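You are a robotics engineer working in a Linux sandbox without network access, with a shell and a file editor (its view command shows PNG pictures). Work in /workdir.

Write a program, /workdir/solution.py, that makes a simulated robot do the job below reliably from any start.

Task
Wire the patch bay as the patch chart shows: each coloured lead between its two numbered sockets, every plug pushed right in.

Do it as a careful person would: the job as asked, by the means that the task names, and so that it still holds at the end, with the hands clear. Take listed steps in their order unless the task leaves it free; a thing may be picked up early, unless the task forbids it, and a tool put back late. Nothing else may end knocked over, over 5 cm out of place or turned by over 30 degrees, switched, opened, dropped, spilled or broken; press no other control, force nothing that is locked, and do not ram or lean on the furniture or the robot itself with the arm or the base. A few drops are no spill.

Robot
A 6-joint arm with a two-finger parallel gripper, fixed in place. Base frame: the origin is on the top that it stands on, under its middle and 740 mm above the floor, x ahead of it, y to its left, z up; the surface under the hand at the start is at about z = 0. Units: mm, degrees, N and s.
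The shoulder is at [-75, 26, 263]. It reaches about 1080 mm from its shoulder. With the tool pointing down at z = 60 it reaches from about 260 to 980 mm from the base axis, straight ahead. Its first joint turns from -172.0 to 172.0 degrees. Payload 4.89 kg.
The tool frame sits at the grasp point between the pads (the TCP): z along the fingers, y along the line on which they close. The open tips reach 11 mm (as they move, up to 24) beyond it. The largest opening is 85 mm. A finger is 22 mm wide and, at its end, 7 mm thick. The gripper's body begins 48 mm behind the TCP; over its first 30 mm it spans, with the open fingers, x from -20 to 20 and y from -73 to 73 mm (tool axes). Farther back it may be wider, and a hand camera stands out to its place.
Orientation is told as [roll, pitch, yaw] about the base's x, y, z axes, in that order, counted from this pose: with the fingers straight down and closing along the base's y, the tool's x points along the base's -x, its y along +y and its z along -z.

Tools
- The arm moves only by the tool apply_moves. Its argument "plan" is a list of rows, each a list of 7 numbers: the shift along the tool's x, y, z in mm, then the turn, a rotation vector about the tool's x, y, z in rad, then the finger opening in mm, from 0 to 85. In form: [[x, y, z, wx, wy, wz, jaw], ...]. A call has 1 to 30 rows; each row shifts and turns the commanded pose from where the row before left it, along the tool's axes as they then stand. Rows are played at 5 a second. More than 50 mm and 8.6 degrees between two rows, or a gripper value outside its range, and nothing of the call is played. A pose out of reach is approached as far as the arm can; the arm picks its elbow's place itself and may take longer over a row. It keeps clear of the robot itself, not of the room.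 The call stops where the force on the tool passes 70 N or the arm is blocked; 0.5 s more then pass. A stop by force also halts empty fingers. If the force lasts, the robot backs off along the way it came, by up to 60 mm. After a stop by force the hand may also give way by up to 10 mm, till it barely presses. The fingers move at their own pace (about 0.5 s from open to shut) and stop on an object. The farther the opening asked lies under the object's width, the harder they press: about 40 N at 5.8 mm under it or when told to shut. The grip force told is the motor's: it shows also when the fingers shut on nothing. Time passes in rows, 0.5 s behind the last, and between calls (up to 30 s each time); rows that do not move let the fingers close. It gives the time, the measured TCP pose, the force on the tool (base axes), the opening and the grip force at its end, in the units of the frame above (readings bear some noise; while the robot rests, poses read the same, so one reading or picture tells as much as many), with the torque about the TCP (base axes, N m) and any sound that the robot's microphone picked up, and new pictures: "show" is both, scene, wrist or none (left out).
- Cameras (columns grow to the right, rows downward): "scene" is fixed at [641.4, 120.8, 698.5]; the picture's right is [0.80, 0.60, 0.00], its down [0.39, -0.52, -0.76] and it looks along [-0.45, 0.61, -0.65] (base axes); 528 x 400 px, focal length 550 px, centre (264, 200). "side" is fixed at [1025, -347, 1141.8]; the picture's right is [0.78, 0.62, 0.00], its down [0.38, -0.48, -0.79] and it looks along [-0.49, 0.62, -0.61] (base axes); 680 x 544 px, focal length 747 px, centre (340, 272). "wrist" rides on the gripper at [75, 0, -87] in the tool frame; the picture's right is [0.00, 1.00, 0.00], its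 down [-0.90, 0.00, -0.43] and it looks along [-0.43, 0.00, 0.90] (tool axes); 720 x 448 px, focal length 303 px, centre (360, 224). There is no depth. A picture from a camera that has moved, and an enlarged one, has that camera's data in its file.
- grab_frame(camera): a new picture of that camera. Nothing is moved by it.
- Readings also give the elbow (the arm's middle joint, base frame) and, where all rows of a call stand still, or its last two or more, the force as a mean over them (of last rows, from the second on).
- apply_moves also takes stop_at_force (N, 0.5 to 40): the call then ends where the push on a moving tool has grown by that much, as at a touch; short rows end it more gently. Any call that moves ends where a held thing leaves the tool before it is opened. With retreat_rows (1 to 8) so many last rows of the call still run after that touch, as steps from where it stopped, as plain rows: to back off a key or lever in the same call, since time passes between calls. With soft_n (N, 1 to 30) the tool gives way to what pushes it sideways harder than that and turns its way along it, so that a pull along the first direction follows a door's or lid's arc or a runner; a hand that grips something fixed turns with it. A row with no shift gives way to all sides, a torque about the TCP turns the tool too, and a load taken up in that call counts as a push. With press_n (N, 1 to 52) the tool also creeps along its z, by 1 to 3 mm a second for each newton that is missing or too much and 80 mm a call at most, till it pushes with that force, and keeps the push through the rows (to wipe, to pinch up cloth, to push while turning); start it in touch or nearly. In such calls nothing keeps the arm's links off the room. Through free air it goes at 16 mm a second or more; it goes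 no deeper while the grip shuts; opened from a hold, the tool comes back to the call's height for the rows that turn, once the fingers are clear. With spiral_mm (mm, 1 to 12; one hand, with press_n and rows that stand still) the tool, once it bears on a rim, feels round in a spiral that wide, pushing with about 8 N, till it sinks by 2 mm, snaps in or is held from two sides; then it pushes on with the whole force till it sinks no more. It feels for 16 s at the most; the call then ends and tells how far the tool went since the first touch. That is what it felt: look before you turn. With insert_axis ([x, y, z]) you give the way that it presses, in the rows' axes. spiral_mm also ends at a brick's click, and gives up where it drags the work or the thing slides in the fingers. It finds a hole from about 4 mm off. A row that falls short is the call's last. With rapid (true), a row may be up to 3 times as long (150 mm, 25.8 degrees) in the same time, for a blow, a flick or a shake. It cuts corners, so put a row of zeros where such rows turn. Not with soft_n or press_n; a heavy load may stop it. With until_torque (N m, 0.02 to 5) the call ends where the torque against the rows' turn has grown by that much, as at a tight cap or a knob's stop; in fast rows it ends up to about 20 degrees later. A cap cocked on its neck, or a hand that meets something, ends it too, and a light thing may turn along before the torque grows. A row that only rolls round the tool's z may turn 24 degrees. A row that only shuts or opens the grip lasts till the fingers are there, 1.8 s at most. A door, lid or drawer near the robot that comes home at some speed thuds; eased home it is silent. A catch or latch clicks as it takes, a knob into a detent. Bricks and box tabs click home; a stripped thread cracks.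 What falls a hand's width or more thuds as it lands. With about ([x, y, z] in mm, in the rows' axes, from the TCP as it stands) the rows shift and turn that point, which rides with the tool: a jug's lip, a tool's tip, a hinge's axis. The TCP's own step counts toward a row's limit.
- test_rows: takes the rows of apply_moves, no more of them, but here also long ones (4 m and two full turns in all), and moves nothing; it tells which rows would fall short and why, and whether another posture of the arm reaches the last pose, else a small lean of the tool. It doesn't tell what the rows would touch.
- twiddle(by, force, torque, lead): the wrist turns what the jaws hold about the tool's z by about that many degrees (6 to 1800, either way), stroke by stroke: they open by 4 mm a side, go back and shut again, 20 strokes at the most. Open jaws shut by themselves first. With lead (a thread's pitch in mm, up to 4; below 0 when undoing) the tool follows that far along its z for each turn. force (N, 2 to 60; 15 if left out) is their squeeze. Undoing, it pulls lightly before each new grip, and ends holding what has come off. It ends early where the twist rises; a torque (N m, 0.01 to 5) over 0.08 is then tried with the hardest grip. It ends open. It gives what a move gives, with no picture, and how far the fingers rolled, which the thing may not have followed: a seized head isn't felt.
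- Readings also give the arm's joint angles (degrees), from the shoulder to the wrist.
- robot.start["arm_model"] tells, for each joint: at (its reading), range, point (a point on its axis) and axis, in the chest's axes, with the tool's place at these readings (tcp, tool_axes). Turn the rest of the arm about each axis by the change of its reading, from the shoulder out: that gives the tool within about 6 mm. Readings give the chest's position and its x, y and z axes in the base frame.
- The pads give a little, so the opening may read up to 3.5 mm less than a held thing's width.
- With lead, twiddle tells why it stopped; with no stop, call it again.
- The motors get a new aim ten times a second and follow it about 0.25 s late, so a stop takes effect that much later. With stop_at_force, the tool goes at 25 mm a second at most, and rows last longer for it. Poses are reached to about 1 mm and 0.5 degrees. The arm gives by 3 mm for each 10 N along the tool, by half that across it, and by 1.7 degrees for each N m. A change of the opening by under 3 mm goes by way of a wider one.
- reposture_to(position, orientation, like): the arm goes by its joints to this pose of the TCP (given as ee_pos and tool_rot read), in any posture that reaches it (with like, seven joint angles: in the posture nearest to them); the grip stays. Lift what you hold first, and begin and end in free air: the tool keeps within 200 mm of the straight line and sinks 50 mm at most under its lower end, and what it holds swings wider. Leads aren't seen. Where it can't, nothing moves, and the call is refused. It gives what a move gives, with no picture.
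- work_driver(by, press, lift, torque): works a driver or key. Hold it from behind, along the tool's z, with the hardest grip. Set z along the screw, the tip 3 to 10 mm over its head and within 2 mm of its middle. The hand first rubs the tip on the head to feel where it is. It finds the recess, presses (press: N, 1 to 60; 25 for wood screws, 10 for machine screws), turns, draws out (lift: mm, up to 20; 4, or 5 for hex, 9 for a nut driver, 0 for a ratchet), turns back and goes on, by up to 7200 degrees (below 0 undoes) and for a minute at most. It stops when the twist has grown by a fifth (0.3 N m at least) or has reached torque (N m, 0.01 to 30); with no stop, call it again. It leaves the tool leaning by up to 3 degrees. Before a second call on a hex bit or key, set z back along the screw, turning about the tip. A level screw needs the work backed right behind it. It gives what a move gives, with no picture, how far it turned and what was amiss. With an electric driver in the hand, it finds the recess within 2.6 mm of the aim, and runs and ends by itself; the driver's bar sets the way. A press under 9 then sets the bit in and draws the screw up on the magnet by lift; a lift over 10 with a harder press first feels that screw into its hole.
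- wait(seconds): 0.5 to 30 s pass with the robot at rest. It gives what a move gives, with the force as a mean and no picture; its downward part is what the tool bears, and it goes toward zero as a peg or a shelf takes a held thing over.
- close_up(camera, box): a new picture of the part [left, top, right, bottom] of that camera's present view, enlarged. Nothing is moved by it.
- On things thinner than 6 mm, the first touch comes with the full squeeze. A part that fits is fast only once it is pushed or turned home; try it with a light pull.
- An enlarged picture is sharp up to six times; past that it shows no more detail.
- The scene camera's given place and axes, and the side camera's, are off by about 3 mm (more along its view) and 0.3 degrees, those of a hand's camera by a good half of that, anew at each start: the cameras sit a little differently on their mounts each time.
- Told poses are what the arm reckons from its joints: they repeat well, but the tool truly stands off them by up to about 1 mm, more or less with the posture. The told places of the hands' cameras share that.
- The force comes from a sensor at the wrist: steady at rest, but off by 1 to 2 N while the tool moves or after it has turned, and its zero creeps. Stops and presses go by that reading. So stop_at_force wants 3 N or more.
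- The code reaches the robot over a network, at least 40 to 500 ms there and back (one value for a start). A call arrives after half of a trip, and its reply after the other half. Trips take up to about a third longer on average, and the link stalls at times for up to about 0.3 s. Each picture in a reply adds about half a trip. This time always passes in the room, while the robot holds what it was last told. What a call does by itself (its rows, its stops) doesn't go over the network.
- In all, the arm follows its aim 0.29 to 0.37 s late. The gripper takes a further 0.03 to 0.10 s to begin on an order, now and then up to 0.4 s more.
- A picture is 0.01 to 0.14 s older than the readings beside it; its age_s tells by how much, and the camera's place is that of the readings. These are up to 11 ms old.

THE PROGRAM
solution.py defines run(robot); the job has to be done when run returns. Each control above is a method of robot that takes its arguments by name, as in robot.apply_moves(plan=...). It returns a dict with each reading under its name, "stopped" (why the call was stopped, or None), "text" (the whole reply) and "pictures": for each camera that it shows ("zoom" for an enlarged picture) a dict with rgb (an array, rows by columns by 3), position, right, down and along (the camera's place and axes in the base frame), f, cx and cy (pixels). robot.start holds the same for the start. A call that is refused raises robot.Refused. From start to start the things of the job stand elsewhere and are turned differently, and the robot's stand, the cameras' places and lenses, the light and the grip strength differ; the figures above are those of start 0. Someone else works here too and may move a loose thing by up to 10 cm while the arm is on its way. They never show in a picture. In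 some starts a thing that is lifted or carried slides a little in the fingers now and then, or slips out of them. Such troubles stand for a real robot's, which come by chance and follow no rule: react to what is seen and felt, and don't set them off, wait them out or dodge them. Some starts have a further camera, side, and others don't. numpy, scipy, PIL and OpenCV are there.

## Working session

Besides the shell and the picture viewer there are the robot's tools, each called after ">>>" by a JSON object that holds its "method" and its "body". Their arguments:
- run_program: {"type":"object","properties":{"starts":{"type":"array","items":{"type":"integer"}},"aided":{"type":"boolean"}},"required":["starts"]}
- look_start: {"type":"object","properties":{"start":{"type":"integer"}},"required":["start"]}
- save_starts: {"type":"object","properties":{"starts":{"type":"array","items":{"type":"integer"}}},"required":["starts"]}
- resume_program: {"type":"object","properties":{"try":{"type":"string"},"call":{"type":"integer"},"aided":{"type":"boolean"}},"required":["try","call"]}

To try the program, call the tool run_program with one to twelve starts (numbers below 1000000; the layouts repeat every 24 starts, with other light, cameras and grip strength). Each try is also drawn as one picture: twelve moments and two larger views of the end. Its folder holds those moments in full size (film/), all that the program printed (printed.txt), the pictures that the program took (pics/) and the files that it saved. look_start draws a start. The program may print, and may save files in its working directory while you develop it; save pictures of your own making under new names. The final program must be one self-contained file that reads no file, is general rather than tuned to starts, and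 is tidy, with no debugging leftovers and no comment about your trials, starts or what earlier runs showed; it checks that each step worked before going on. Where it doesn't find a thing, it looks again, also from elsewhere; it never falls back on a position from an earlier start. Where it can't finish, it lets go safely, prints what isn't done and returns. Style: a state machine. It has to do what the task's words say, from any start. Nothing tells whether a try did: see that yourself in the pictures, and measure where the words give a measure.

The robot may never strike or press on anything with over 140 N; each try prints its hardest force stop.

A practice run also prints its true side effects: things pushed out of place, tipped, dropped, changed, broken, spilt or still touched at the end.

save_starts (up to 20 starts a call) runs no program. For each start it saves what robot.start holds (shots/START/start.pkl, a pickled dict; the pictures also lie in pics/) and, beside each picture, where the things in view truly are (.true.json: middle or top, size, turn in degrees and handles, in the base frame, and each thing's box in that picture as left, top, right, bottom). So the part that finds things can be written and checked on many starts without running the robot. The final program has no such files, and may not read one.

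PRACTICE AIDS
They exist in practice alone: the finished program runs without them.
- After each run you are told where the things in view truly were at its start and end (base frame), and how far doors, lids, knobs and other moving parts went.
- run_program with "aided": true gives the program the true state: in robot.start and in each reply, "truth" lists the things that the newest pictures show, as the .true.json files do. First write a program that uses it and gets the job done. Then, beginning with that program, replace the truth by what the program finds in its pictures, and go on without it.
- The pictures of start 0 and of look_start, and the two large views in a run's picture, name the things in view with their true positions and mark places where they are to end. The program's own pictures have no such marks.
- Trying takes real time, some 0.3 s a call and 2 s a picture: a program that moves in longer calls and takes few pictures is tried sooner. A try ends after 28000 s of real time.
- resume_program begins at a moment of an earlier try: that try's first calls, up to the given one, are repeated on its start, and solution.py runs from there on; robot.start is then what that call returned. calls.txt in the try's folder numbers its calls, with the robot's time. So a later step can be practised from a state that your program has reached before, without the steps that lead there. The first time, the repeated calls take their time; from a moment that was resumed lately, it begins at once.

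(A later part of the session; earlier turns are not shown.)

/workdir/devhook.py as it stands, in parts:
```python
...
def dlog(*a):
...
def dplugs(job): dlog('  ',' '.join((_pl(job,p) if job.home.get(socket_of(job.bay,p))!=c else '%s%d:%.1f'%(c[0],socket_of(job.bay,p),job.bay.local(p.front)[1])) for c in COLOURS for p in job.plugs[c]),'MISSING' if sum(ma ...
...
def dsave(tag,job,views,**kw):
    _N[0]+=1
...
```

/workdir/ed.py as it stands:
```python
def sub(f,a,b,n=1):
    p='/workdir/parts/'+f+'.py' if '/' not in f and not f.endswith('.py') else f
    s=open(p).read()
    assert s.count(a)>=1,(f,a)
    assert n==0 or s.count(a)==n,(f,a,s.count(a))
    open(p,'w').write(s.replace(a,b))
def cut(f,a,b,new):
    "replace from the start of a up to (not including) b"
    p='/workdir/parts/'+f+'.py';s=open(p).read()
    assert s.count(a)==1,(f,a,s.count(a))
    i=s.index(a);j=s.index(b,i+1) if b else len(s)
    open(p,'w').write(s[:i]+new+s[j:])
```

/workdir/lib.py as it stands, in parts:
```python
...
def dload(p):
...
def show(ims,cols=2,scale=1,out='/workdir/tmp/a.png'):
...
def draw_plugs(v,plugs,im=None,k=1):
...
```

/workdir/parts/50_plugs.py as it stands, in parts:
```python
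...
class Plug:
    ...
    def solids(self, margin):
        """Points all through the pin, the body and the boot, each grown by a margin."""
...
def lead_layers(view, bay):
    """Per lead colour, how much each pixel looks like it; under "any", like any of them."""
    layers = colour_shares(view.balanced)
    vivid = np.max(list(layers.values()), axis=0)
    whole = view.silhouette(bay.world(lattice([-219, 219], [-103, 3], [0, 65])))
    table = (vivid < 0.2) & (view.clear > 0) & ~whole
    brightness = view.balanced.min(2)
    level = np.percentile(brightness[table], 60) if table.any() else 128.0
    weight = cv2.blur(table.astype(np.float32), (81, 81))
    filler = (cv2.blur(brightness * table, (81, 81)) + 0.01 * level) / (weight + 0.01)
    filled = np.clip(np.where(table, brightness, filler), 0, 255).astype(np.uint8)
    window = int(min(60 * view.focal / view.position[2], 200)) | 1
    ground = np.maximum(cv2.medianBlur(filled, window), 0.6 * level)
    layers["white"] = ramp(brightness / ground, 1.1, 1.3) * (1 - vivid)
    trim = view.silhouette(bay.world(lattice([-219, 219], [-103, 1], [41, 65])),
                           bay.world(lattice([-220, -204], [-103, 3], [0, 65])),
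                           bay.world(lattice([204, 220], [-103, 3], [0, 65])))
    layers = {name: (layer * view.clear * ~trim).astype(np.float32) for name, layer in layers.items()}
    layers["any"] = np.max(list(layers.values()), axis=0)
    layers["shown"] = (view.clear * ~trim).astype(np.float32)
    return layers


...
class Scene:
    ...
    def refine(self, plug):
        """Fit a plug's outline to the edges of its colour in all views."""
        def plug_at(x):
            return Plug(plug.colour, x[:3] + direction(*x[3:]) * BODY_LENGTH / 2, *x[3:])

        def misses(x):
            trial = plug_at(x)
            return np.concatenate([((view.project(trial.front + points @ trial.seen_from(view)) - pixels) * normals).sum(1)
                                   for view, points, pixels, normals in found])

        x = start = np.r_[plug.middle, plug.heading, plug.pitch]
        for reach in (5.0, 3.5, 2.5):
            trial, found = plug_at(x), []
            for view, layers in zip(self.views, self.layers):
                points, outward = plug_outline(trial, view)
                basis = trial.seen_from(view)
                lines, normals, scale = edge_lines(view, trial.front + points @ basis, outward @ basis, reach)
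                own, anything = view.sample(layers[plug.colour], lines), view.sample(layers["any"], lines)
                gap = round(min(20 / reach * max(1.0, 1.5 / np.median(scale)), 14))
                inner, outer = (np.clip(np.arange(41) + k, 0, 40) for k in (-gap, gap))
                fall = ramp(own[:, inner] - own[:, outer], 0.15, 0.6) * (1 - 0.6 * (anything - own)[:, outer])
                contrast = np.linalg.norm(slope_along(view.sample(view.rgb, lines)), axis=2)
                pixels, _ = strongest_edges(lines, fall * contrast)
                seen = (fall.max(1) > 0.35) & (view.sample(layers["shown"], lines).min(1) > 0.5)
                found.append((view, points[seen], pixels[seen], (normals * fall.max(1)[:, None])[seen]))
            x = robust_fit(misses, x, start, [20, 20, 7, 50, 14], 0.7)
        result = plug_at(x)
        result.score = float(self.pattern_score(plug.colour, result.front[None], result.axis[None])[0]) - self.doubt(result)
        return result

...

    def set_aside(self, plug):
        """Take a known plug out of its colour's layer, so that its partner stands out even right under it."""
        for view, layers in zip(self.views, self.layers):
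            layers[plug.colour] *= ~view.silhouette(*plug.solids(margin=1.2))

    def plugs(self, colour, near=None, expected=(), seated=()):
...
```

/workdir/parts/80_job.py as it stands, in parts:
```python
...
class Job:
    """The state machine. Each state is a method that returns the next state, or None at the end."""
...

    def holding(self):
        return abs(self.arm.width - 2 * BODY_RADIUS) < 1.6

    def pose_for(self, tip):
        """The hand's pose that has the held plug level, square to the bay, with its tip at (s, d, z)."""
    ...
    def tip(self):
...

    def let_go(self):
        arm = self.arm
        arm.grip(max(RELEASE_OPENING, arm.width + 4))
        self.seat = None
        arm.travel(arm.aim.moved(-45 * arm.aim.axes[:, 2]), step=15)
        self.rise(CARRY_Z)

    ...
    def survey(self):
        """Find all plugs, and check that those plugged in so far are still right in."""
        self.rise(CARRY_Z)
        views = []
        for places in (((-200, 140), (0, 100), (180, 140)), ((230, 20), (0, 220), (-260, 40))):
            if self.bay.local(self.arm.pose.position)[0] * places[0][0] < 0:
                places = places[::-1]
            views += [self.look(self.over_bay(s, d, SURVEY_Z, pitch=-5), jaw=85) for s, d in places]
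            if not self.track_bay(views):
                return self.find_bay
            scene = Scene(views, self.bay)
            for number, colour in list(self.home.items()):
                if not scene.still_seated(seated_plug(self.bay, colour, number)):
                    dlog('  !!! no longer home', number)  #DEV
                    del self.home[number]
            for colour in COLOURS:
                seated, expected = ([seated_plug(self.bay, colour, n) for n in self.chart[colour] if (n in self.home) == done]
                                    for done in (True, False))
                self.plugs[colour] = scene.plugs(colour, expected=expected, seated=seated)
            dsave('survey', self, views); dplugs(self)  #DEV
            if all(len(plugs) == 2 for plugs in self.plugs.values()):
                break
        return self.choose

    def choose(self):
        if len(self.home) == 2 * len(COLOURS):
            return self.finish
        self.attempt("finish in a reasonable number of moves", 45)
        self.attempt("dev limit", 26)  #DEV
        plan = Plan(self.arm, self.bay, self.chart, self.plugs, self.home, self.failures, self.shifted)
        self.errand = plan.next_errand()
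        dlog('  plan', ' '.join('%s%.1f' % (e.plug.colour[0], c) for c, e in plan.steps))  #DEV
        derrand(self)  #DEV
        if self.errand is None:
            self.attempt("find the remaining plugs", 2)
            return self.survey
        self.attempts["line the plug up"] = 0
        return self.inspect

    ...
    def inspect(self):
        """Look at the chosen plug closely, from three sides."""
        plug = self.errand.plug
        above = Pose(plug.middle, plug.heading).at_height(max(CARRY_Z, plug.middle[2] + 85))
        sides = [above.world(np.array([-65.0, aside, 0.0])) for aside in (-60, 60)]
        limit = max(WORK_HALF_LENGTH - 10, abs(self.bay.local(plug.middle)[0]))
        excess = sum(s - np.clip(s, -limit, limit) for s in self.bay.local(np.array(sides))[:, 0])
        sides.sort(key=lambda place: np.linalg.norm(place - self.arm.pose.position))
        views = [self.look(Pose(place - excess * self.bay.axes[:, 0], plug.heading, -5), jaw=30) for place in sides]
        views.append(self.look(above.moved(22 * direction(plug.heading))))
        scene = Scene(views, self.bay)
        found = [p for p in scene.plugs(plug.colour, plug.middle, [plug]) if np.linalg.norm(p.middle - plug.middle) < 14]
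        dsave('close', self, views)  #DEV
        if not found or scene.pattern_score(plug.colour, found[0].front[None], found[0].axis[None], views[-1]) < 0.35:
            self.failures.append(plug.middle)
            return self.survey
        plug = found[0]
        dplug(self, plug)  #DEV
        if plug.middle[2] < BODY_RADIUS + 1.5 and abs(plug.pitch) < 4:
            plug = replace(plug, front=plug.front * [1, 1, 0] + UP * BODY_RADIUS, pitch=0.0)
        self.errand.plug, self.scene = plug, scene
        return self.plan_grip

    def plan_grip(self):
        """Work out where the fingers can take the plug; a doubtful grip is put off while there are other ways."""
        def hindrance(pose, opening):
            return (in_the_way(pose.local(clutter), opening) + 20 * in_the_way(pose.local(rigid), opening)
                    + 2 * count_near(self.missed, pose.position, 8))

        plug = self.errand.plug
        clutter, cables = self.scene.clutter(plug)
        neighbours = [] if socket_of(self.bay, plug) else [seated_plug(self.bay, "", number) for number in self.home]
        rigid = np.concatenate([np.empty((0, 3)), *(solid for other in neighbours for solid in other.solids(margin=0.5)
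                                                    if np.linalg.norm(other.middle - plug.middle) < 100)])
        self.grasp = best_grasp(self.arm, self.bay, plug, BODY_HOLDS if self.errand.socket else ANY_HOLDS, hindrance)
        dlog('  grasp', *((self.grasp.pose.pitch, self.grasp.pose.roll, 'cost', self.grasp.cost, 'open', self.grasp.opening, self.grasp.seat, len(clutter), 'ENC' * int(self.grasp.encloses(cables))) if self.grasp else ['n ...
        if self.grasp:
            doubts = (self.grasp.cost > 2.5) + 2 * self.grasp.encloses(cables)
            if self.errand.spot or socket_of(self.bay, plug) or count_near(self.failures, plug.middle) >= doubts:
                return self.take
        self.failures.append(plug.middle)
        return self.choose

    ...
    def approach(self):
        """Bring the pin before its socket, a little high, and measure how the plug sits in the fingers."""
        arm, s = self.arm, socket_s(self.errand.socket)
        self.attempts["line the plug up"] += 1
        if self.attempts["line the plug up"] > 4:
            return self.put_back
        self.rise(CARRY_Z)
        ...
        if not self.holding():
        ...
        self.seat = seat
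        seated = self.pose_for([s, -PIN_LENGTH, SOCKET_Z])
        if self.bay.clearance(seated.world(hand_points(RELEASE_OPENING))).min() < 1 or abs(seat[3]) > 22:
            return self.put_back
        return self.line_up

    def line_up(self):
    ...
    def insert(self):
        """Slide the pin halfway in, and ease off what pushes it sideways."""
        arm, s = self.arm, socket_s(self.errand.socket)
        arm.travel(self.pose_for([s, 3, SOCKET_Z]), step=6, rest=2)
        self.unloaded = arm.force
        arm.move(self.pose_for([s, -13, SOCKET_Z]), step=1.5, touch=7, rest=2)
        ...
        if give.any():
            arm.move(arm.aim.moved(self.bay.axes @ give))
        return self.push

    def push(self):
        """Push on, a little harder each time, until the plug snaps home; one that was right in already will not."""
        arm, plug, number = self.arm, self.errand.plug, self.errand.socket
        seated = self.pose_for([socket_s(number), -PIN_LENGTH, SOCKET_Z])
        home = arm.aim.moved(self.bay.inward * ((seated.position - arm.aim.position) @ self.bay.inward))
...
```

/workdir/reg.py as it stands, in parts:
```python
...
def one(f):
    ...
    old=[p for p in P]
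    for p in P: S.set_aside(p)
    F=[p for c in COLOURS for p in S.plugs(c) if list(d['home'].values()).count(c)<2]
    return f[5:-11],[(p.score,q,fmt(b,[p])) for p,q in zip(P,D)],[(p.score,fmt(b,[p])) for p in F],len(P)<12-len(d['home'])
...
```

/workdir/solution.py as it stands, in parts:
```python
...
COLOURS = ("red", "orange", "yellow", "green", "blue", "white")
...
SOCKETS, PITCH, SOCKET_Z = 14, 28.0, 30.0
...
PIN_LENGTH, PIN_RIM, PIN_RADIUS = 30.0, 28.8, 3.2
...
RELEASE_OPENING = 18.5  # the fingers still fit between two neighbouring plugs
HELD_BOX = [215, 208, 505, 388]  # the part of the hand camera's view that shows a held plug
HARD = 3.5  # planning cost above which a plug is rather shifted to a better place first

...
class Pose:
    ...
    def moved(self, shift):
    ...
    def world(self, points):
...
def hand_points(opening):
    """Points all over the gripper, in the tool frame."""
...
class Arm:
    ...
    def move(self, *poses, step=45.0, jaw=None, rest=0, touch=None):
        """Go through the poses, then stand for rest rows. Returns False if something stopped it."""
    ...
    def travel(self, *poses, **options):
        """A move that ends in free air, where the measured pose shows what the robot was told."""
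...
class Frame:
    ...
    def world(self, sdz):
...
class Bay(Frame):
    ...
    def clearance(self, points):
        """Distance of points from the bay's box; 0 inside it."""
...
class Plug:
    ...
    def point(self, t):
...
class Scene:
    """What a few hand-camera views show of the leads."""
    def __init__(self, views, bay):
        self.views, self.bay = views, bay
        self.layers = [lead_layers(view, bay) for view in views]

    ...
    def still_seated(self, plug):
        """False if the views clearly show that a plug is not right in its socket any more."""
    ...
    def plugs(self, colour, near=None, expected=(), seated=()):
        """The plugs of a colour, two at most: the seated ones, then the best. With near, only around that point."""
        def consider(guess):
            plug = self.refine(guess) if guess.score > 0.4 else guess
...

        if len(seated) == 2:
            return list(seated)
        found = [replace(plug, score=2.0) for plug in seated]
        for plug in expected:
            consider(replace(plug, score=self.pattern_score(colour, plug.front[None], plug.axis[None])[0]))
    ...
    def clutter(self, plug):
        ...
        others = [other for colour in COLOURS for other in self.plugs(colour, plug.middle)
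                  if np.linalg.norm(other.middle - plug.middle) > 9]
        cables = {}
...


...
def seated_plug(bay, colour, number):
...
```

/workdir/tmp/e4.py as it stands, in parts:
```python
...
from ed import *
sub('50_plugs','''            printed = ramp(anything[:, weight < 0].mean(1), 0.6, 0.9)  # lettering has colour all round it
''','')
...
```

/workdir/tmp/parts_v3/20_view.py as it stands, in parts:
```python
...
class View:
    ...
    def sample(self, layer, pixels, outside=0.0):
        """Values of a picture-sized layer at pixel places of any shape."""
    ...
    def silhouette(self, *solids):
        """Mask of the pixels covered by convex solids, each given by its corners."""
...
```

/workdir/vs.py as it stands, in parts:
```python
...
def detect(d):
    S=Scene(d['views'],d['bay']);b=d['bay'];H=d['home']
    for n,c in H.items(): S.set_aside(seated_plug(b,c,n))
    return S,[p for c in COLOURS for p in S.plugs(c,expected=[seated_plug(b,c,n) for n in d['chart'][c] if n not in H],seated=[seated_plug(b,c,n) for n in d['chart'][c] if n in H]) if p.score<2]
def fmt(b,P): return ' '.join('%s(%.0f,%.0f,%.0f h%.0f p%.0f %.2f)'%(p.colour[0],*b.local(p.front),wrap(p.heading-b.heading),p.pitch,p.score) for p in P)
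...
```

```bash
cd /workdir && python3 - <<'EOF'
from ed import *
sub('50_plugs','''            layers[plug.colour] *= ~view.silhouette(*plug.solids(margin=1.2))
''','''            elsewhere = ~view.silhouette(*plug.solids(margin=1.2))
            layers[plug.colour] *= elsewhere
            layers["open"] *= elsewhere
''')
sub('50_plugs','''    layers["shown"] = (view.clear * ~trim).astype(np.float32)
''','''    layers["shown"] = (view.clear * ~trim).astype(np.float32)
    layers["open"] = layers["shown"].copy()
''')
sub('50_plugs','(view.sample(layers["shown"], lines).min(1) > 0.5)','(view.sample(layers["open"], lines).min(1) > 0.5)')
sub('50_plugs','''    """Per lead colour, how much each pixel looks like it; under "any", like any of them."""''','''    """Per lead colour, how much each pixel looks like it; under "any", like any of them.

    "shown" marks where a lead could be seen at all, "open" where no known plug covers it either.
    """''')
sub('80_job','views[-1]) < 0.35','views[-1]) < 0.25')
EOF
python3 vs.py 'runs/016_start14/d0[45]*_[sc]*.pkl' | sed 's/ [rgbyo]([^)]*)//g' | grep 'w('; sed -n '/call=169/,/PUT_BACK/p' runs/016_start17/log.txt | cut -c1-200|grep -v saved;  sed -n '/call=47/,/RELEASE/p' runs/016_start16/log.txt | cut -c1-200|grep -v saved | head -30; sed -n '/call=367/,/RELEASE/p' runs/016_start16/log.txt | cut -c1-200|grep -v saved
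```

```text
016_start14/d042_survey.pkl w(182,21,6 h12 p-20 0.62)
016_start14/d046_survey.pkl w(180,29,13 h35 p6 0.65)
016_start14/d048_survey.pkl w(180,29,15 h35 p8 0.65)
016_start14/d050_survey.pkl w(180,29,14 h35 p7 0.63)
016_start14/d052_survey.pkl w(179,16,16 h19 p10 0.45)
016_start14/d054_survey.pkl w(181,28,12 h31 p-0 0.64)
016_start14/d055_close.pkl w(177,30,2 h40 p-10 0.52)
016_start14/d056_survey.pkl w(181,28,12 h33 p2 0.62)
016_start14/d057_close.pkl w(182,26,9 h31 p3 0.49)
016_start14/d058_survey.pkl w(179,29,15 h36 p7 0.62)
016_start14/d059_close.pkl w(180,28,17 h37 p19 0.45)
CHOOSE t=369 cpu=42 call=169
  plan o0.2 w2.9 g0.2 b1.8
  errand ('o(127,141 h9)', 8, None, 'T4>(149,208 h-92)')
INSPECT t=370 cpu=42 call=169
  plug o(128,141 h9)
PLAN_GRIP t=376 cpu=43 call=175
  grasp 0.0 0 cost 0.03 open 25.0 [-17.5  -0.   17.5   0. ] 3740 
TAKE t=377 cpu=43 call=175
  down short 0.89 None [ 0.3  0.  -0.4]
  width 14.5
LIFT t=382 cpu=43 call=179
APPROACH t=398 cpu=43 call=184
  gauge [-17.5   0.   18.4   0. ] [-18.   -0.1  17.    7.3] 0.95
PUT_BACK t=406 cpu=44 call=189
CHOOSE t=119 cpu=23 call=47
  plan w0.6 y0.2 r0.2 o2.4 b0.2 g0.2
  errand ('w(-90,116 h-24)', 14, None, 'T0>(108,35 h13)')
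INSPECT t=120 cpu=23 call=47
  plug w(-90,116 h-24)
PLAN_GRIP t=134 cpu=24 call=53
  grasp 0.0 0 cost 0.03 open 25.0 [-17.5  -0.   17.5   0. ] 7480 
TAKE t=135 cpu=24 call=53
  down short 0.59 None [ 0.  -0.1  0.2]
  width 14.3
LIFT t=141 cpu=24 call=57
APPROACH t=167 cpu=24 call=62
  gauge [-17.5   0.   18.1   0. ] [-16.7  -0.3  17.7  -0.4] 0.81
LINE_UP t=182 cpu=25 call=67
  touch [180.8   1.   41.7] [0.1 0.3 0. ]
  gauge2 [-17.3  -0.4  18.2  -0.3] 0.86
INSERT t=190 cpu=26 call=71
  half [-1.3 -0.1  3.7] [-0.2  2.3 -0.8] stopped in row 7: the force on the tool changed by as much a
APPROACH t=197 cpu=26 call=74
  gauge [-17.3  -0.4  18.2  -0.3] [-16.8  -0.7  17.8  -0.3] 0.81
LINE_UP t=211 cpu=27 call=80
  touch [181.9   0.3  42.7] [ 0.  -0.1  0. ]
  gauge2 [-17.1  -0.3  18.3  -0.1] 0.84
INSERT t=219 cpu=28 call=84
  half [  0.2 -11.6  -0.7] [-1.6  3.5 -1.8] None
PUSH t=226 cpu=28 call=86
  push 3.0 [  0.2 -29.7  -0.6] [-2.4  7.9 -2.5] snap None
RELEASE t=231 cpu=28 call=88
SURVEY t=1051 cpu=94 call=472
  track 0.98 [-0.1  0.2  0. ] 0.0
CHOOSE t=793 cpu=83 call=367
  plan b0.6 g0.5
  errand ('b(100,129 h-14)', 2, None, 'T4>(-19,208 h-92)')
INSPECT t=793 cpu=83 call=367
  plug b(100,129 h-13)
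PLAN_GRIP t=800 cpu=84 call=373
  grasp 0.0 0 cost 0.03 open 25.0 [-17.5  -0.   17.5   0. ] 773 
TAKE t=801 cpu=84 call=373
  down short 0.29 None [ 0.1 -0.2  0.2]
  width 14.3
LIFT t=807 cpu=84 call=377
APPROACH t=847 cpu=84 call=382
  gauge [-17.5   0.   17.8   0. ] [-18.3  -0.1  18.3   0.8] 0.98
LINE_UP t=855 cpu=85 call=387
  touch [-153.2   -0.8   41.1] [ 0.3 -0.7  0. ]
  gauge2 [-18.2  -0.2  18.4   0.9] 0.95
INSERT t=868 cpu=86 call=391
  half [ -0.3 -11.8  -0.4] [-4.6  4.3 -1.9] stopped in row 14: the force on the tool changed by as much 
PUSH t=882 cpu=86 call=394
  push 3.0 [ -0.5 -27.3  -0.7] [ 1.6 13.6 -1.8]  None
  push 4.2 [ -0.4 -28.4  -0.6] [ 1.6 12.7 -1.6]  None
  push 5.5 [ -0.5 -29.8  -0.6] [ 1.7 12.8 -1.6] snap None
RELEASE t=895 cpu=86 call=398
```

```bash
cd /workdir && cat > tmp/e5.py <<'EOF'
import sys; sys.path.insert(0,'/workdir')
from ed import *
cut('50_plugs','    def set_aside(','        def consider(','''    def set_aside(self, plugs):
        """Take known plugs out of their colours' layers, so that a partner stands out even right under one."""
        self.known += plugs
        for plug, (view, layers) in itertools.product(plugs, zip(self.views, self.layers)):
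            elsewhere = ~view.silhouette(*plug.solids(margin=1.2))
            layers[plug.colour] *= elsewhere
            layers["open"] *= elsewhere

    def plugs(self, colour, near=None, expected=()):
        """The plugs of a colour, two at most: the known ones, then the best. With near, it looks only around that point."""
''')
sub('50_plugs','''        if len(seated) == 2:
            return list(seated)
        found = [replace(plug, score=2.0) for plug in seated]
''','''        found = [replace(plug, score=2.0) for plug in self.known if plug.colour == colour]
        if len(found) == 2:
            return found
''')
sub('50_plugs','''        self.views, self.bay = views, bay
''','''        self.views, self.bay, self.known = views, bay, []
''')
sub('50_plugs','''                  if np.linalg.norm(other.middle - plug.middle) > 9]''','''                  if other.score > SURE and 9 < np.linalg.norm(other.middle - plug.middle) < 110]''')
sub('10_head','''HARD = 3.5''','''SURE = 0.55  # score above which a plug found in the pictures is beyond doubt
HARD = 3.5''')
cut('80_job','''            for number, colour in list(self.home.items()):''','''        return self.choose

    def choose''','''            dlog(*['  !!! no longer home %d' % n for n, c in self.home.items() if not scene.still_seated(seated_plug(self.bay, c, n))])  #DEV
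            self.home = {n: c for n, c in self.home.items() if scene.still_seated(seated_plug(self.bay, c, n))}
            scene.set_aside(self.seated())
            for colour in COLOURS:
                begun = [seated_plug(self.bay, colour, n) for n in self.chart[colour] if n not in self.home]
                self.plugs[colour] = scene.plugs(colour, expected=begun)
            dsave('survey', self, views); dplugs(self)  #DEV
            if all(len(plugs) == 2 and plugs[1].score > SURE for plugs in self.plugs.values()):
                break
''')
sub('80_job','''    def holding(self):''','''    def seated(self):
        return [seated_plug(self.bay, colour, number) for number, colour in self.home.items()]

    def holding(self):''')
sub('80_job','''        scene = Scene(views, self.bay)
        found = [p for''','''        scene = Scene(views, self.bay)
        scene.set_aside(self.seated())
        found = [p for''')
sub('80_job','[seated_plug(self.bay, "", number) for number in self.home]','self.seated()')
sub('80_job','''        seated = self.pose_for([s, -PIN_LENGTH, SOCKET_Z])
        if self.bay.clearance(seated.world(hand_points(RELEASE_OPENING))).min() < 1 or abs(seat[3]) > 22:
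            return self.put_back
        return self.line_up
''','''        return self.line_up if self.shortfall() < 10 and abs(seat[3]) < 22 else self.put_back
''')
sub('80_job','''    def let_go(self):''','''    def shortfall(self):
        """How far short of home the held plug has to stop, for the hand to stay clear of the bay."""
        hand = self.pose_for([0, -PIN_LENGTH, SOCKET_Z]).world(hand_points(RELEASE_OPENING))
        return next(gap for gap in itertools.count() if self.bay.clearance(hand - gap * self.bay.inward).min() > 1)

    def let_go(self):''')
sub('80_job','''        arm.travel(self.pose_for([s, 3, SOCKET_Z]), step=6, rest=2)
''','''        for _ in range(3):
            arm.travel(self.pose_for([s, 3, SOCKET_Z]), step=6, rest=2)
            dlog('  before', self.tip() - [s, 0, 30])  #DEV
            if np.linalg.norm(self.tip()[::2] - [s, SOCKET_Z]) < 0.8:
                break
''')
sub('80_job','''            arm.move(arm.aim.moved(self.bay.axes @ give))
        return self.push
''','''            arm.move(arm.aim.moved(self.bay.axes @ give))
        if self.shortfall():  # the plug sits askew in the fingers: it goes the last bit with a fresh grip
            arm.move(arm.aim.moved((self.tip()[1] + PIN_LENGTH - self.shortfall()) * self.bay.inward), step=2.5)
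            arm.move(arm.pose)
            return self.release
        return self.push
''')
EOF
python3 tmp/e5.py; python3 - <<'EOF'
from ed import *
sub('vs.py','''    for n,c in H.items(): S.set_aside(seated_plug(b,c,n))''','''    S.set_aside([seated_plug(b,c,n) for n,c in H.items()])''')
sub('vs.py',''',seated=[seated_plug(b,c,n) for n in d['chart'][c] if n in H]''','')
sub('reg.py','''    for p in P: S.set_aside(p)
''','''    S.set_aside(P);S.known=[]
''')
EOF
python3 vs.py 'runs/016_start14/d03[489]*_[sc]*.pkl'; ./build.sh dev; cat >> solution.py <<'EOF'
_sf=Job.shortfall
Job.shortfall=lambda self: max(_sf(self),[0,3,6,9][self.errand.socket%4])
EOF
sed -i 's/"dev limit", 26/"dev limit", 34/' solution.py parts/80_job.py
```

```text
016_start14/d034_survey.pkl o(171,158,7 h-75 p-1 0.98) g(-251,73,7 h-13 p-1 0.80) g(-209,83,7 h-16 p1 0.73) w(-27,112,7 h25 p-1 0.69) w(2,93,6 h26 p-3 0.64)
016_start14/d038_survey.pkl g(-250,73,8 h-15 p3 0.78) g(-210,82,7 h-16 p1 0.73) w(-36,105,7 h26 p-3 0.86) w(1,93,6 h29 p-2 0.59)
016_start14/d039_close.pkl g(-252,73,6 h-10 p-2 0.79) g(-211,82,5 h-12 p-3 0.71) w(-36,105,7 h26 p-1 0.85) w(1,93,7 h28 p-1 0.64)
1693 solution.py
```

>>> {"method": "run_program", "body": {"starts": [18,19,20,21,22,23], "aided": true}}

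```text
start 18: the program ran to its end; ended at 1118 s after 702 calls; force stops 0; side effects: none; picture: runs/018_start18/film.png
truly, at the start (base frame, mm): green patch lead middle [174.0, 244.0, 3.0]; green patch plug middle [74.0, 294.0, 7.0], turned 53.0 degrees; green patch plug middle [100.0, 327.0, 7.0], turned 53.0 degrees; red patch lead middle [240.0, 456.0, 3.0]; red patch plug middle [132.0, 429.0, 7.0], turned 93.0 degrees; red patch plug middle [130.0, 471.0, 7.0], turned 93.0 degrees; white patch lead middle [258.0, 587.0, 3.0]; white patch plug middle [159.0, 537.0, 7.0], turned 106.0 degrees; white patch plug middle [147.0, 577.0, 7.0], turned 106.0 degrees; yellow patch lead middle [237.0, 649.0, 3.0]; yellow patch plug middle [128.0, 628.0, 7.0], turned 90.0 degrees; yellow patch plug middle [127.0, 670.0, 7.0], turned 91.0 degrees; orange patch lead middle [268.0, 738.0, 3.0]; orange patch plug middle [160.0, 714.0, 7.0], turned 92.0 degrees; orange patch plug middle [158.0, 756.0, 7.0], turned 92.0 degrees; blue patch lead middle [171.0, 888.0, 3.0]
truly, at the end (base frame, mm): green patch lead middle [167.0, 612.0, 19.0]; green patch plug middle [61.0, 578.0, 30.0], turned 93.0 degrees; green patch plug middle [58.0, 634.0, 30.0], turned 93.0 degrees; red patch lead middle [174.0, 472.0, 17.0]; red patch plug middle [72.0, 411.0, 30.0], turned 94.0 degrees; red patch plug middle [65.0, 522.0, 30.0], turned 94.0 degrees; white patch lead middle [158.0, 752.0, 17.0]; white patch plug middle [52.0, 718.0, 30.0], turned 94.0 degrees; white patch plug middle [49.0, 774.0, 30.0], turned 94.0 degrees; yellow patch lead middle [172.0, 513.0, 17.0]; yellow patch plug middle [68.0, 467.0, 30.0], turned 94.0 degrees; yellow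 patch plug middle [63.0, 550.0, 30.0], turned 94.0 degrees; orange patch lead middle [165.0, 642.0, 16.0]; orange patch plug middle [59.0, 606.0, 30.0], turned 93.0 degrees; orange patch plug middle [56.0, 662.0, 30.0], turned 94.0 degrees; blue patch lead middle [176.0, 472.0, 21.0]
All leads are plugged in as the chart shows.

start 19: the program ran to its end; ended at 1269 s after 708 calls; force stops 0; side effects: none; picture: runs/018_start19/film.png
truly, at the start (base frame, mm): green patch lead middle [235.0, 375.0, 3.0]; green patch plug middle [124.0, 384.0, 7.0], turned 74.0 degrees; green patch plug middle [136.0, 425.0, 7.0], turned 74.0 degrees; red patch lead middle [298.0, 550.0, 3.0]; red patch plug middle [194.0, 511.0, 7.0], turned 99.0 degrees; red patch plug middle [187.0, 553.0, 7.0], turned 99.0 degrees; white patch lead middle [250.0, 701.0, 3.0]; white patch plug middle [170.0, 624.0, 7.0], turned 123.0 degrees; white patch plug middle [147.0, 660.0, 7.0], turned 123.0 degrees; yellow patch lead middle [256.0, 773.0, 3.0]; yellow patch plug middle [150.0, 740.0, 7.0], turned 96.0 degrees; yellow patch plug middle [145.0, 782.0, 7.0], turned 96.0 degrees; orange patch lead middle [245.0, 847.0, 3.0]; orange patch plug middle [135.0, 830.0, 7.0], turned 88.0 degrees; orange patch plug middle [137.0, 872.0, 7.0], turned 88.0 degrees; blue patch lead middle [219.0, 955.0, 3.0]
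truly, at the end (base frame, mm): green patch lead middle [164.0, 725.0, 18.0]; green patch plug middle [56.0, 698.0, 30.0], turned 89.0 degrees; green patch plug middle [57.0, 755.0, 30.0], turned 89.0 degrees; red patch lead middle [160.0, 586.0, 16.0]; red patch plug middle [54.0, 530.0, 30.0], turned 89.0 degrees; red patch plug middle [56.0, 643.0, 30.0], turned 90.0 degrees; white patch lead middle [166.0, 865.0, 17.0]; white patch plug middle [58.0, 838.0, 30.0], turned 89.0 degrees; white patch plug middle [58.0, 895.0, 30.0], turned 89.0 degrees; yellow patch lead middle [163.0, 627.0, 19.0]; yellow patch plug middle [55.0, 586.0, 30.0], turned 89.0 degrees; yellow patch plug middle [56.0, 670.0, 30.0], turned 89.0 degrees; orange patch lead middle [165.0, 753.0, 16.0]; orange patch plug middle [57.0, 726.0, 30.0], turned 89.0 degrees; orange patch plug middle [57.0, 783.0, 30.0], turned 90.0 degrees; blue patch lead middle [164.0, 583.0, 20.0]
All leads are plugged in as the chart shows.

start 20: the program ran to its end; ended at 1273 s after 646 calls; force stops 0; side effects: none; picture: runs/018_start20/film.png
truly, at the start (base frame, mm): green patch lead middle [305.0, -289.0, 3.0]; green patch plug middle [318.0, -179.0, 7.0], turned -18.0 degrees; green patch plug middle [358.0, -191.0, 7.0], turned -17.0 degrees; red patch lead middle [391.0, -205.0, 3.0]; red patch plug middle [377.0, -95.0, 7.0], turned -3.0 degrees; red patch plug middle [419.0, -98.0, 7.0], turned -4.0 degrees; white patch lead middle [582.0, -247.0, 3.0]; white patch plug middle [537.0, -146.0, 7.0], turned 14.0 degrees; white patch plug middle [577.0, -136.0, 7.0], turned 14.0 degrees; yellow patch lead middle [642.0, -224.0, 3.0]; yellow patch plug middle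 [631.0, -113.0, 7.0], turned -5.0 degrees; yellow patch plug middle [673.0, -117.0, 7.0], turned -5.0 degrees; orange patch lead middle [731.0, -286.0, 3.0]; orange patch plug middle [725.0, -175.0, 7.0], turned -7.0 degrees; orange patch plug middle [766.0, -181.0, 7.0], turned -7.0 degrees; blue patch lead middle [837.0, -304.0, 3.0]
truly, at the end (base frame, mm): green patch lead middle [607.0, -137.0, 18.0]; green patch plug middle [576.0, -30.0, 30.0], turned 2.0 degrees; green patch plug middle [632.0, -29.0, 30.0], turned 2.0 degrees; red patch lead middle [469.0, -140.0, 18.0]; red patch plug middle [408.0, -37.0, 30.0], turned 2.0 degrees; red patch plug middle [521.0, -33.0, 30.0], turned 3.0 degrees; white patch lead middle [749.0, -132.0, 16.0]; white patch plug middle [716.0, -25.0, 30.0], turned 2.0 degrees; white patch plug middle [772.0, -24.0, 30.0], turned 2.0 degrees; yellow patch lead middle [510.0, -140.0, 16.0]; yellow patch plug middle [464.0, -35.0, 30.0], turned 1.0 degrees; yellow patch plug middle [548.0, -32.0, 30.0], turned 2.0 degrees; orange patch lead middle [636.0, -136.0, 16.0]; orange patch plug middle [604.0, -30.0, 30.0], turned 2.0 degrees; orange patch plug middle [660.0, -28.0, 30.0], turned 2.0 degrees; blue patch lead middle [466.0, -143.0, 21.0]
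All leads are plugged in as the chart shows.

start 21: the program ran to its end; ended at 1301 s after 833 calls; force stops 0; side effects: none; picture: runs/018_start21/film.png
truly, at the start (base frame, mm): green patch lead middle [193.0, 402.0, 3.0]; green patch plug middle [100.0, 348.0, 7.0], turned 117.0 degrees; green patch plug middle [81.0, 386.0, 7.0], turned 117.0 degrees; red patch lead middle [292.0, 437.0, 3.0]; red patch plug middle [182.0, 457.0, 7.0], turned 69.0 degrees; red patch plug middle [198.0, 496.0, 7.0], turned 69.0 degrees; white patch lead middle [245.0, 527.0, 3.0]; white patch plug middle [138.0, 559.0, 7.0], turned 62.0 degrees; white patch plug middle [158.0, 596.0, 7.0], turned 62.0 degrees; yellow patch lead middle [253.0, 636.0, 3.0]; yellow patch plug middle [148.0, 670.0, 7.0], turned 61.0 degrees; yellow patch plug middle [168.0, 707.0, 7.0], turned 61.0 degrees; orange patch lead middle [255.0, 757.0, 3.0]; orange patch plug middle [144.0, 761.0, 7.0], turned 77.0 degrees; orange patch plug middle [154.0, 802.0, 7.0], turned 77.0 degrees; blue patch lead middle [123.0, 890.0, 3.0]
truly, at the end (base frame, mm): green patch lead middle [185.0, 656.0, 17.0]; green patch plug middle [79.0, 641.0, 30.0], turned 89.0 degrees; green patch plug middle [79.0, 698.0, 30.0], turned 89.0 degrees; red patch lead middle [182.0, 528.0, 18.0]; red patch plug middle [76.0, 473.0, 30.0], turned 89.0 degrees; red patch plug middle [77.0, 586.0, 30.0], turned 90.0 degrees; white patch lead middle [188.0, 807.0, 16.0]; white patch plug middle [80.0, 781.0, 30.0], turned 89.0 degrees; white patch plug middle [82.0, 837.0, 30.0], turned 89.0 degrees; yellow patch lead middle [184.0, 570.0, 16.0]; yellow patch plug middle [77.0, 529.0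, 30.0], turned 89.0 degrees; yellow patch plug middle [78.0, 613.0, 30.0], turned 89.0 degrees; orange patch lead middle [186.0, 696.0, 16.0]; orange patch plug middle [78.0, 669.0, 30.0], turned 89.0 degrees; orange patch plug middle [79.0, 726.0, 30.0], turned 89.0 degrees; blue patch lead middle [181.0, 532.0, 24.0]
All leads are plugged in as the chart shows.

start 22: the program ran to its end; ended at 1211 s after 671 calls; force stops 0; side effects: none; picture: runs/018_start22/film.png
truly, at the start (base frame, mm): green patch lead middle [218.0, 347.0, 3.0]; green patch plug middle [108.0, 362.0, 7.0], turned 71.0 degrees; green patch plug middle [121.0, 402.0, 7.0], turned 71.0 degrees; red patch lead middle [230.0, 499.0, 3.0]; red patch plug middle [122.0, 473.0, 7.0], turned 92.0 degrees; red patch plug middle [120.0, 515.0, 7.0], turned 92.0 degrees; white patch lead middle [278.0, 663.0, 3.0]; white patch plug middle [179.0, 613.0, 7.0], turned 106.0 degrees; white patch plug middle [167.0, 653.0, 7.0], turned 106.0 degrees; yellow patch lead middle [278.0, 790.0, 3.0]; yellow patch plug middle [183.0, 733.0, 7.0], turned 110.0 degrees; yellow patch plug middle [168.0, 772.0, 7.0], turned 110.0 degrees; orange patch lead middle [287.0, 859.0, 3.0]; orange patch plug middle [177.0, 845.0, 7.0], turned 86.0 degrees; orange patch plug middle [180.0, 887.0, 7.0], turned 86.0 degrees; blue patch lead middle [244.0, 950.0, 3.0]
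truly, at the end (base frame, mm): green patch lead middle [158.0, 725.0, 19.0]; green patch plug middle [53.0, 689.0, 30.0], turned 95.0 degrees; green patch plug middle [48.0, 745.0, 30.0], turned 95.0 degrees; red patch lead middle [169.0, 587.0, 17.0]; red patch plug middle [69.0, 522.0, 30.0], turned 95.0 degrees; red patch plug middle [59.0, 634.0, 30.0], turned 96.0 degrees; white patch lead middle [145.0, 866.0, 17.0]; white patch plug middle [41.0, 829.0, 30.0], turned 95.0 degrees; white patch plug middle [36.0, 884.0, 30.0], turned 95.0 degrees; yellow patch lead middle [166.0, 629.0, 16.0]; yellow patch plug middle [63.0, 577.0, 30.0], turned 94.0 degrees; yellow patch plug middle [56.0, 661.0, 30.0], turned 95.0 degrees; orange patch lead middle [155.0, 752.0, 16.0]; orange patch plug middle [50.0, 717.0, 30.0], turned 95.0 degrees; orange patch plug middle [46.0, 773.0, 30.0], turned 96.0 degrees; blue patch lead middle [171.0, 585.0, 20.0]
All leads are plugged in as the chart shows.

start 23: the program ran to its end; ended at 1295 s after 850 calls; force stops 0; side effects: none; picture: runs/018_start23/film.png
truly, at the start (base frame, mm): green patch lead middle [237.0, 418.0, 3.0]; green patch plug middle [130.0, 391.0, 7.0], turned 93.0 degrees; green patch plug middle [127.0, 433.0, 7.0], turned 93.0 degrees; red patch lead middle [334.0, 522.0, 3.0]; red patch plug middle [225.0, 501.0, 7.0], turned 90.0 degrees; red patch plug middle [225.0, 543.0, 7.0], turned 90.0 degrees; white patch lead middle [263.0, 604.0, 3.0]; white patch plug middle [156.0, 575.0, 7.0], turned 94.0 degrees; white patch plug middle [153.0, 617.0, 7.0], turned 94.0 degrees; yellow patch lead middle [256.0, 671.0, 3.0]; yellow patch plug middle [146.0, 656.0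, 7.0], turned 87.0 degrees; yellow patch plug middle [148.0, 698.0, 7.0], turned 87.0 degrees; orange patch lead middle [298.0, 793.0, 3.0]; orange patch plug middle [192.0, 761.0, 7.0], turned 96.0 degrees; orange patch plug middle [187.0, 802.0, 7.0], turned 96.0 degrees; blue patch lead middle [269.0, 896.0, 3.0]
truly, at the end (base frame, mm): green patch lead middle [182.0, 660.0, 17.0]; green patch plug middle [75.0, 629.0, 30.0], turned 92.0 degrees; green patch plug middle [74.0, 685.0, 30.0], turned 91.0 degrees; red patch lead middle [184.0, 521.0, 16.0]; red patch plug middle [81.0, 461.0, 30.0], turned 92.0 degrees; red patch plug middle [77.0, 573.0, 30.0], turned 92.0 degrees; white patch lead middle [177.0, 802.0, 17.0]; white patch plug middle [70.0, 769.0, 30.0], turned 92.0 degrees; white patch plug middle [69.0, 825.0, 30.0], turned 92.0 degrees; yellow patch lead middle [184.0, 561.0, 17.0]; yellow patch plug middle [79.0, 517.0, 30.0], turned 92.0 degrees; yellow patch plug middle [76.0, 601.0, 30.0], turned 92.0 degrees; orange patch lead middle [180.0, 689.0, 16.0]; orange patch plug middle [74.0, 657.0, 30.0], turned 92.0 degrees; orange patch plug middle [72.0, 713.0, 30.0], turned 92.0 degrees; blue patch lead middle [187.0, 521.0, 19.0]
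All leads are plugged in as the chart shows.
```

```bash
cd /workdir && Q=1 N=14 python3 lg.py runs/018* | cut -c1-170
```

```text
== runs/018_start18
 FB
c26 w(-63,96 h12) shift(-28,131 h12) d005
c47 r(-167,62 h-1) 1 T4>(-47,208 h-92) d007
r1; c105 r(-53,196 h-81) 5 d013
r5; c160 y(31,71 h-3) 3 T4>(9,208 h-92) d019
y3; c219 y(-16,215,12 h-93 p4) 6 d025
y6; o8 T4; c312 o(152,180 h-84) 10 d035
o10; c367 w(-19,119 h19) 14 T0>(108,35 h13) d041 G7.2
== runs/018_start19
 FB
c26 y(28,93 h7) shift(-27,93 h7) d005
o8 T4; c84 o(146,200 h-88 p5) 10 d011
o10; w12 T0; c177 w(221,50 h-25) 14 d021 G2.2 short6.51
c195 w(221,50 h-25) shift(200,35 h-13) d023 G0.6 W7.5
c216 w(198,33 h-14) 14 d025
w14; c272 r(-200,140 h10) 1 T4>(-47,208 h-92) d031
r1; c331 r(-35,221 h-100) 5 d037
r5;@
== runs/018_start20
 FB
c26 y(39,85 h-8) 3 T3>(24,165 h-77) d005
y3; c84 y(-30,179 h-75 p-14) 6 d011 G1.0(-14,0) pit19
y6; o8 T4; c177 o(158,200 h-92) 10 d021
o10; c232 w(-17,105 h7) 14 T0>(108,35 h13) d027
w14; w12; c325 g(-276,139 h-20) 7 T4>(121,208 h-92) d037
g7; c385 g(126,196 h-89 p-4) 9 d043
== runs/018_start21
 FB
w12 T0; c65 w(184,49 h-7) 14 d009 G1.1
w14; c120 y(17,70 h-28) 3 T4>(9,208 h-92) d015
y3; c179 y(23,184 h-86 p-4) 6 d021
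y6; o8 T4; c274 o(156,183 h-76) 10 d031 G1.2 short2.09
o10; c329 g(-311,27 h28) 7 T4>(121,208 h-92) d037
g7; c388 g(101,216 h-90 p-3) 9 d043
== runs/018_start22
 FB
c26 o(131,138 h-9) shift(111,173 h-9) d005
c47 w(-61,111 h10) 14 T0>(108,35 h13) d007
c85 w(182,8,30 h-0) 14 d011 P8.5 snap
w12; c141 y(16,134 h15) 3 T4>(9,208 h-92) d017
y3; c199 y(9,214 h-97 p-3) 6 d023
y6; c255 r(-234,50 h-4) 1 T4>(-47,208 h-92) d029
r1; c313 r(-43,176 h-82) 5 d035 G1.7
r5; o8 T4;@
== runs/018_start23
 FB
c26 o(113,121 h4) shift(93,121 h4) d005
c47 w(-29,78 h2) 14 T0>(108,35 h13) d007 pit5
w14; w12; c139 r(-147,147 h-2) 1 T4>(-47,208 h-92) d017
r1; c199 r(-39,159 h-76) 5 d023
r5; c254 y(11,72 h-5) 3 T4>(9,208 h-92) d029
y3; c313 y(12,200 h-92) 6 d035
y6; c369 b(217,95 h3) 2 T4>(-19,208 h-92) d041
```

```bash
cd /workdir && cat > an.sh <<'EOF'
#!/bin/bash
# anomalies only
python3 lg.py "$@" | grep -E '==|shift|ENC|G([3-9]|2\.[5-9]|[0-9][0-9])|short([3-9]|[0-9][0-9])| W[0-9]|P[0-9].*P[0-9]|!| M| FB.|. FB|NOGRASP|BAD|END|Trace|half \[[-0-9.]* -?[0-9]\.|pit-?[0-9][0-9]' | cut -c1-${W:-170}
EOF
chmod +x an.sh; ./an.sh runs/018*; grep -h '  before' runs/018*/log.txt | tr -d '[]' | awk '{e=sqrt($2*$2+$4*$4); h[int(e*5)]++} END{for(k in h) print k/5,h[k]}' | sort -n | tr '\n' ';'
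```

```text
== runs/018_start18
c26 w(-63,96 h12) shift(-28,131 h12) d005
c367 w(-19,119 h19) 14 T0>(108,35 h13) d041 G7.2
c373 w(-32,127 h9) 12 T0>(200,35 h-13) d042 G5.1
c379 w(-32,127 h9) shift(-32,162 h9) d043 G0.8 W7.5
c702 END t=1309 cpu=126
== runs/018_start19
c26 y(28,93 h7) shift(-27,93 h7) d005
c177 w(221,50 h-25) 14 d021 G2.2 short6.51
c195 w(221,50 h-25) shift(200,35 h-13) d023 G0.6 W7.5
c708 END t=1341 cpu=129
== runs/018_start20
c84 y(-30,179 h-75 p-14) 6 d011 G1.0(-14,0) pit19
c646 END t=1302 cpu=106
== runs/018_start21
c443 r(-198,109 h-8 0.62) 1 T4>(-47,208 h-92) d049 G10.2
c469 r(-185,112 h1 0.65) 5 T1>(-198,94 h49) d052 G8.6
c475 r(-198,109 h-7 0.62) shift(-233,109 h-7 0.62) d053 G1.1 W3.6
c610 b(272,-48 h-34) 2 T4>(-19,208 h-92) d067 NOGRASP
c616 b(272,-48 h-34) shift(252,-48 h-34) d068 short2.05
c637 b(273,-48 h-34) 2 T4>(-19,208 h-92) d070 G23.6
c657 b(271,-32 h-29) 2 T4>(-19,208 h-92) d072 NOGRASP
c681 b(271,-32 h-30) 2 T4>(-19,208 h-92) d075 NOGRASP
c687 b(306,-26 h-24) shift(251,9 h-24) d076 G1.3 W4.0
c714 b(257,11 h-28) 2 T4>(-19,208 h-92) d079 G4.7
c720 b(257,11 h-28) shift(237,46 h-28) d080 G0.8 W7.6
c833 END t=1480 cpu=139
== runs/018_start22
c26 o(131,138 h-9) shift(111,173 h-9) d005
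c671 END t=1330 cpu=130
== runs/018_start23
c26 o(113,121 h4) shift(93,121 h4) d005
c427 b(-15,226 h-101) 4 d047 half [-0.9 -1.6 -0.4] [1. 2.4 -1.6]  snap
c475 o(95,122 h4) 8 T4>(149,208 h-92) d053 snap M
c518 o(28,339,-4 h-175 p-7 0.71) 10 d058 G0.5(-13,0) W0.0 M
c543 o(28,339,-4 h-175 p-6 0.73) 10 d061 M
c561 o(28,339,-2 h-175 p-4 0.72) shift(149,208 h-92) d064 M M
c579 g(-254,47 h1) 7 T4>(121,208 h-92) d067 pit3 M M
c651 o(15,46,20 h-1 0.46) 10 d075(-9,0) W3.2 M M
c676 g(129,213 h-95 p-4) 9 d078 ! heard thud ! stop: stopped in row 11: the held thing left the tool; t ! put back 0.0 stopped in row 11: the held thing left the  M
c743 g(42,5,30 h0) 9 d086 G0.6 P11.7 snap M
c771 o(30,338,-3 h-172 p-6 0.74) shift(149,208 h-92) d089 G0.6(-18,0) W3.2
c850 END t=1508 cpu=182
0 4;0.2 20;0.4 30;0.6 17;0.8 15;1 6;1.2 2;
```

```bash
cd /workdir && cat > tmp/v3.py <<'EOF'
import sys; sys.path.insert(0,'/workdir')
from vs import *
# v3.py run file:view ...
ims=[]
for a in sys.argv[2:]:
    n,k=a.split(':');d=dload(glob.glob(f'{sys.argv[1]}/d{int(n):03d}*')[0]);S,P=detect(d);P=[p for p in P if p.score>0]
    print(n,fmt(d['bay'],P))
    for j in k: ims.append(draw_plugs(d['views'][int(j)],P))
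show(ims,2,.9)
EOF
mv tmp/v3.py v3.py; python3 v3.py runs/018_start23 52:1 57:14 58:2 89:2 90:1
```

```text
52 o(95,122,6 h4 p-2 1.00) o(156,119,6 h0 p-2 1.00) g(-254,48,8 h-0 p3 0.82) g(-212,46,6 h0 p-1 0.74)
57 o(28,340,-4 h-175 p-7 0.72) g(-254,48,8 h1 p1 0.83) g(-212,46,6 h1 p-2 0.76)
58 o(30,327,1 h-170 p-14 0.44)
89 o(30,326,-0 h-169 p-16 0.47)
90 o(189,241,8 h-111 p-1 0.97)
```

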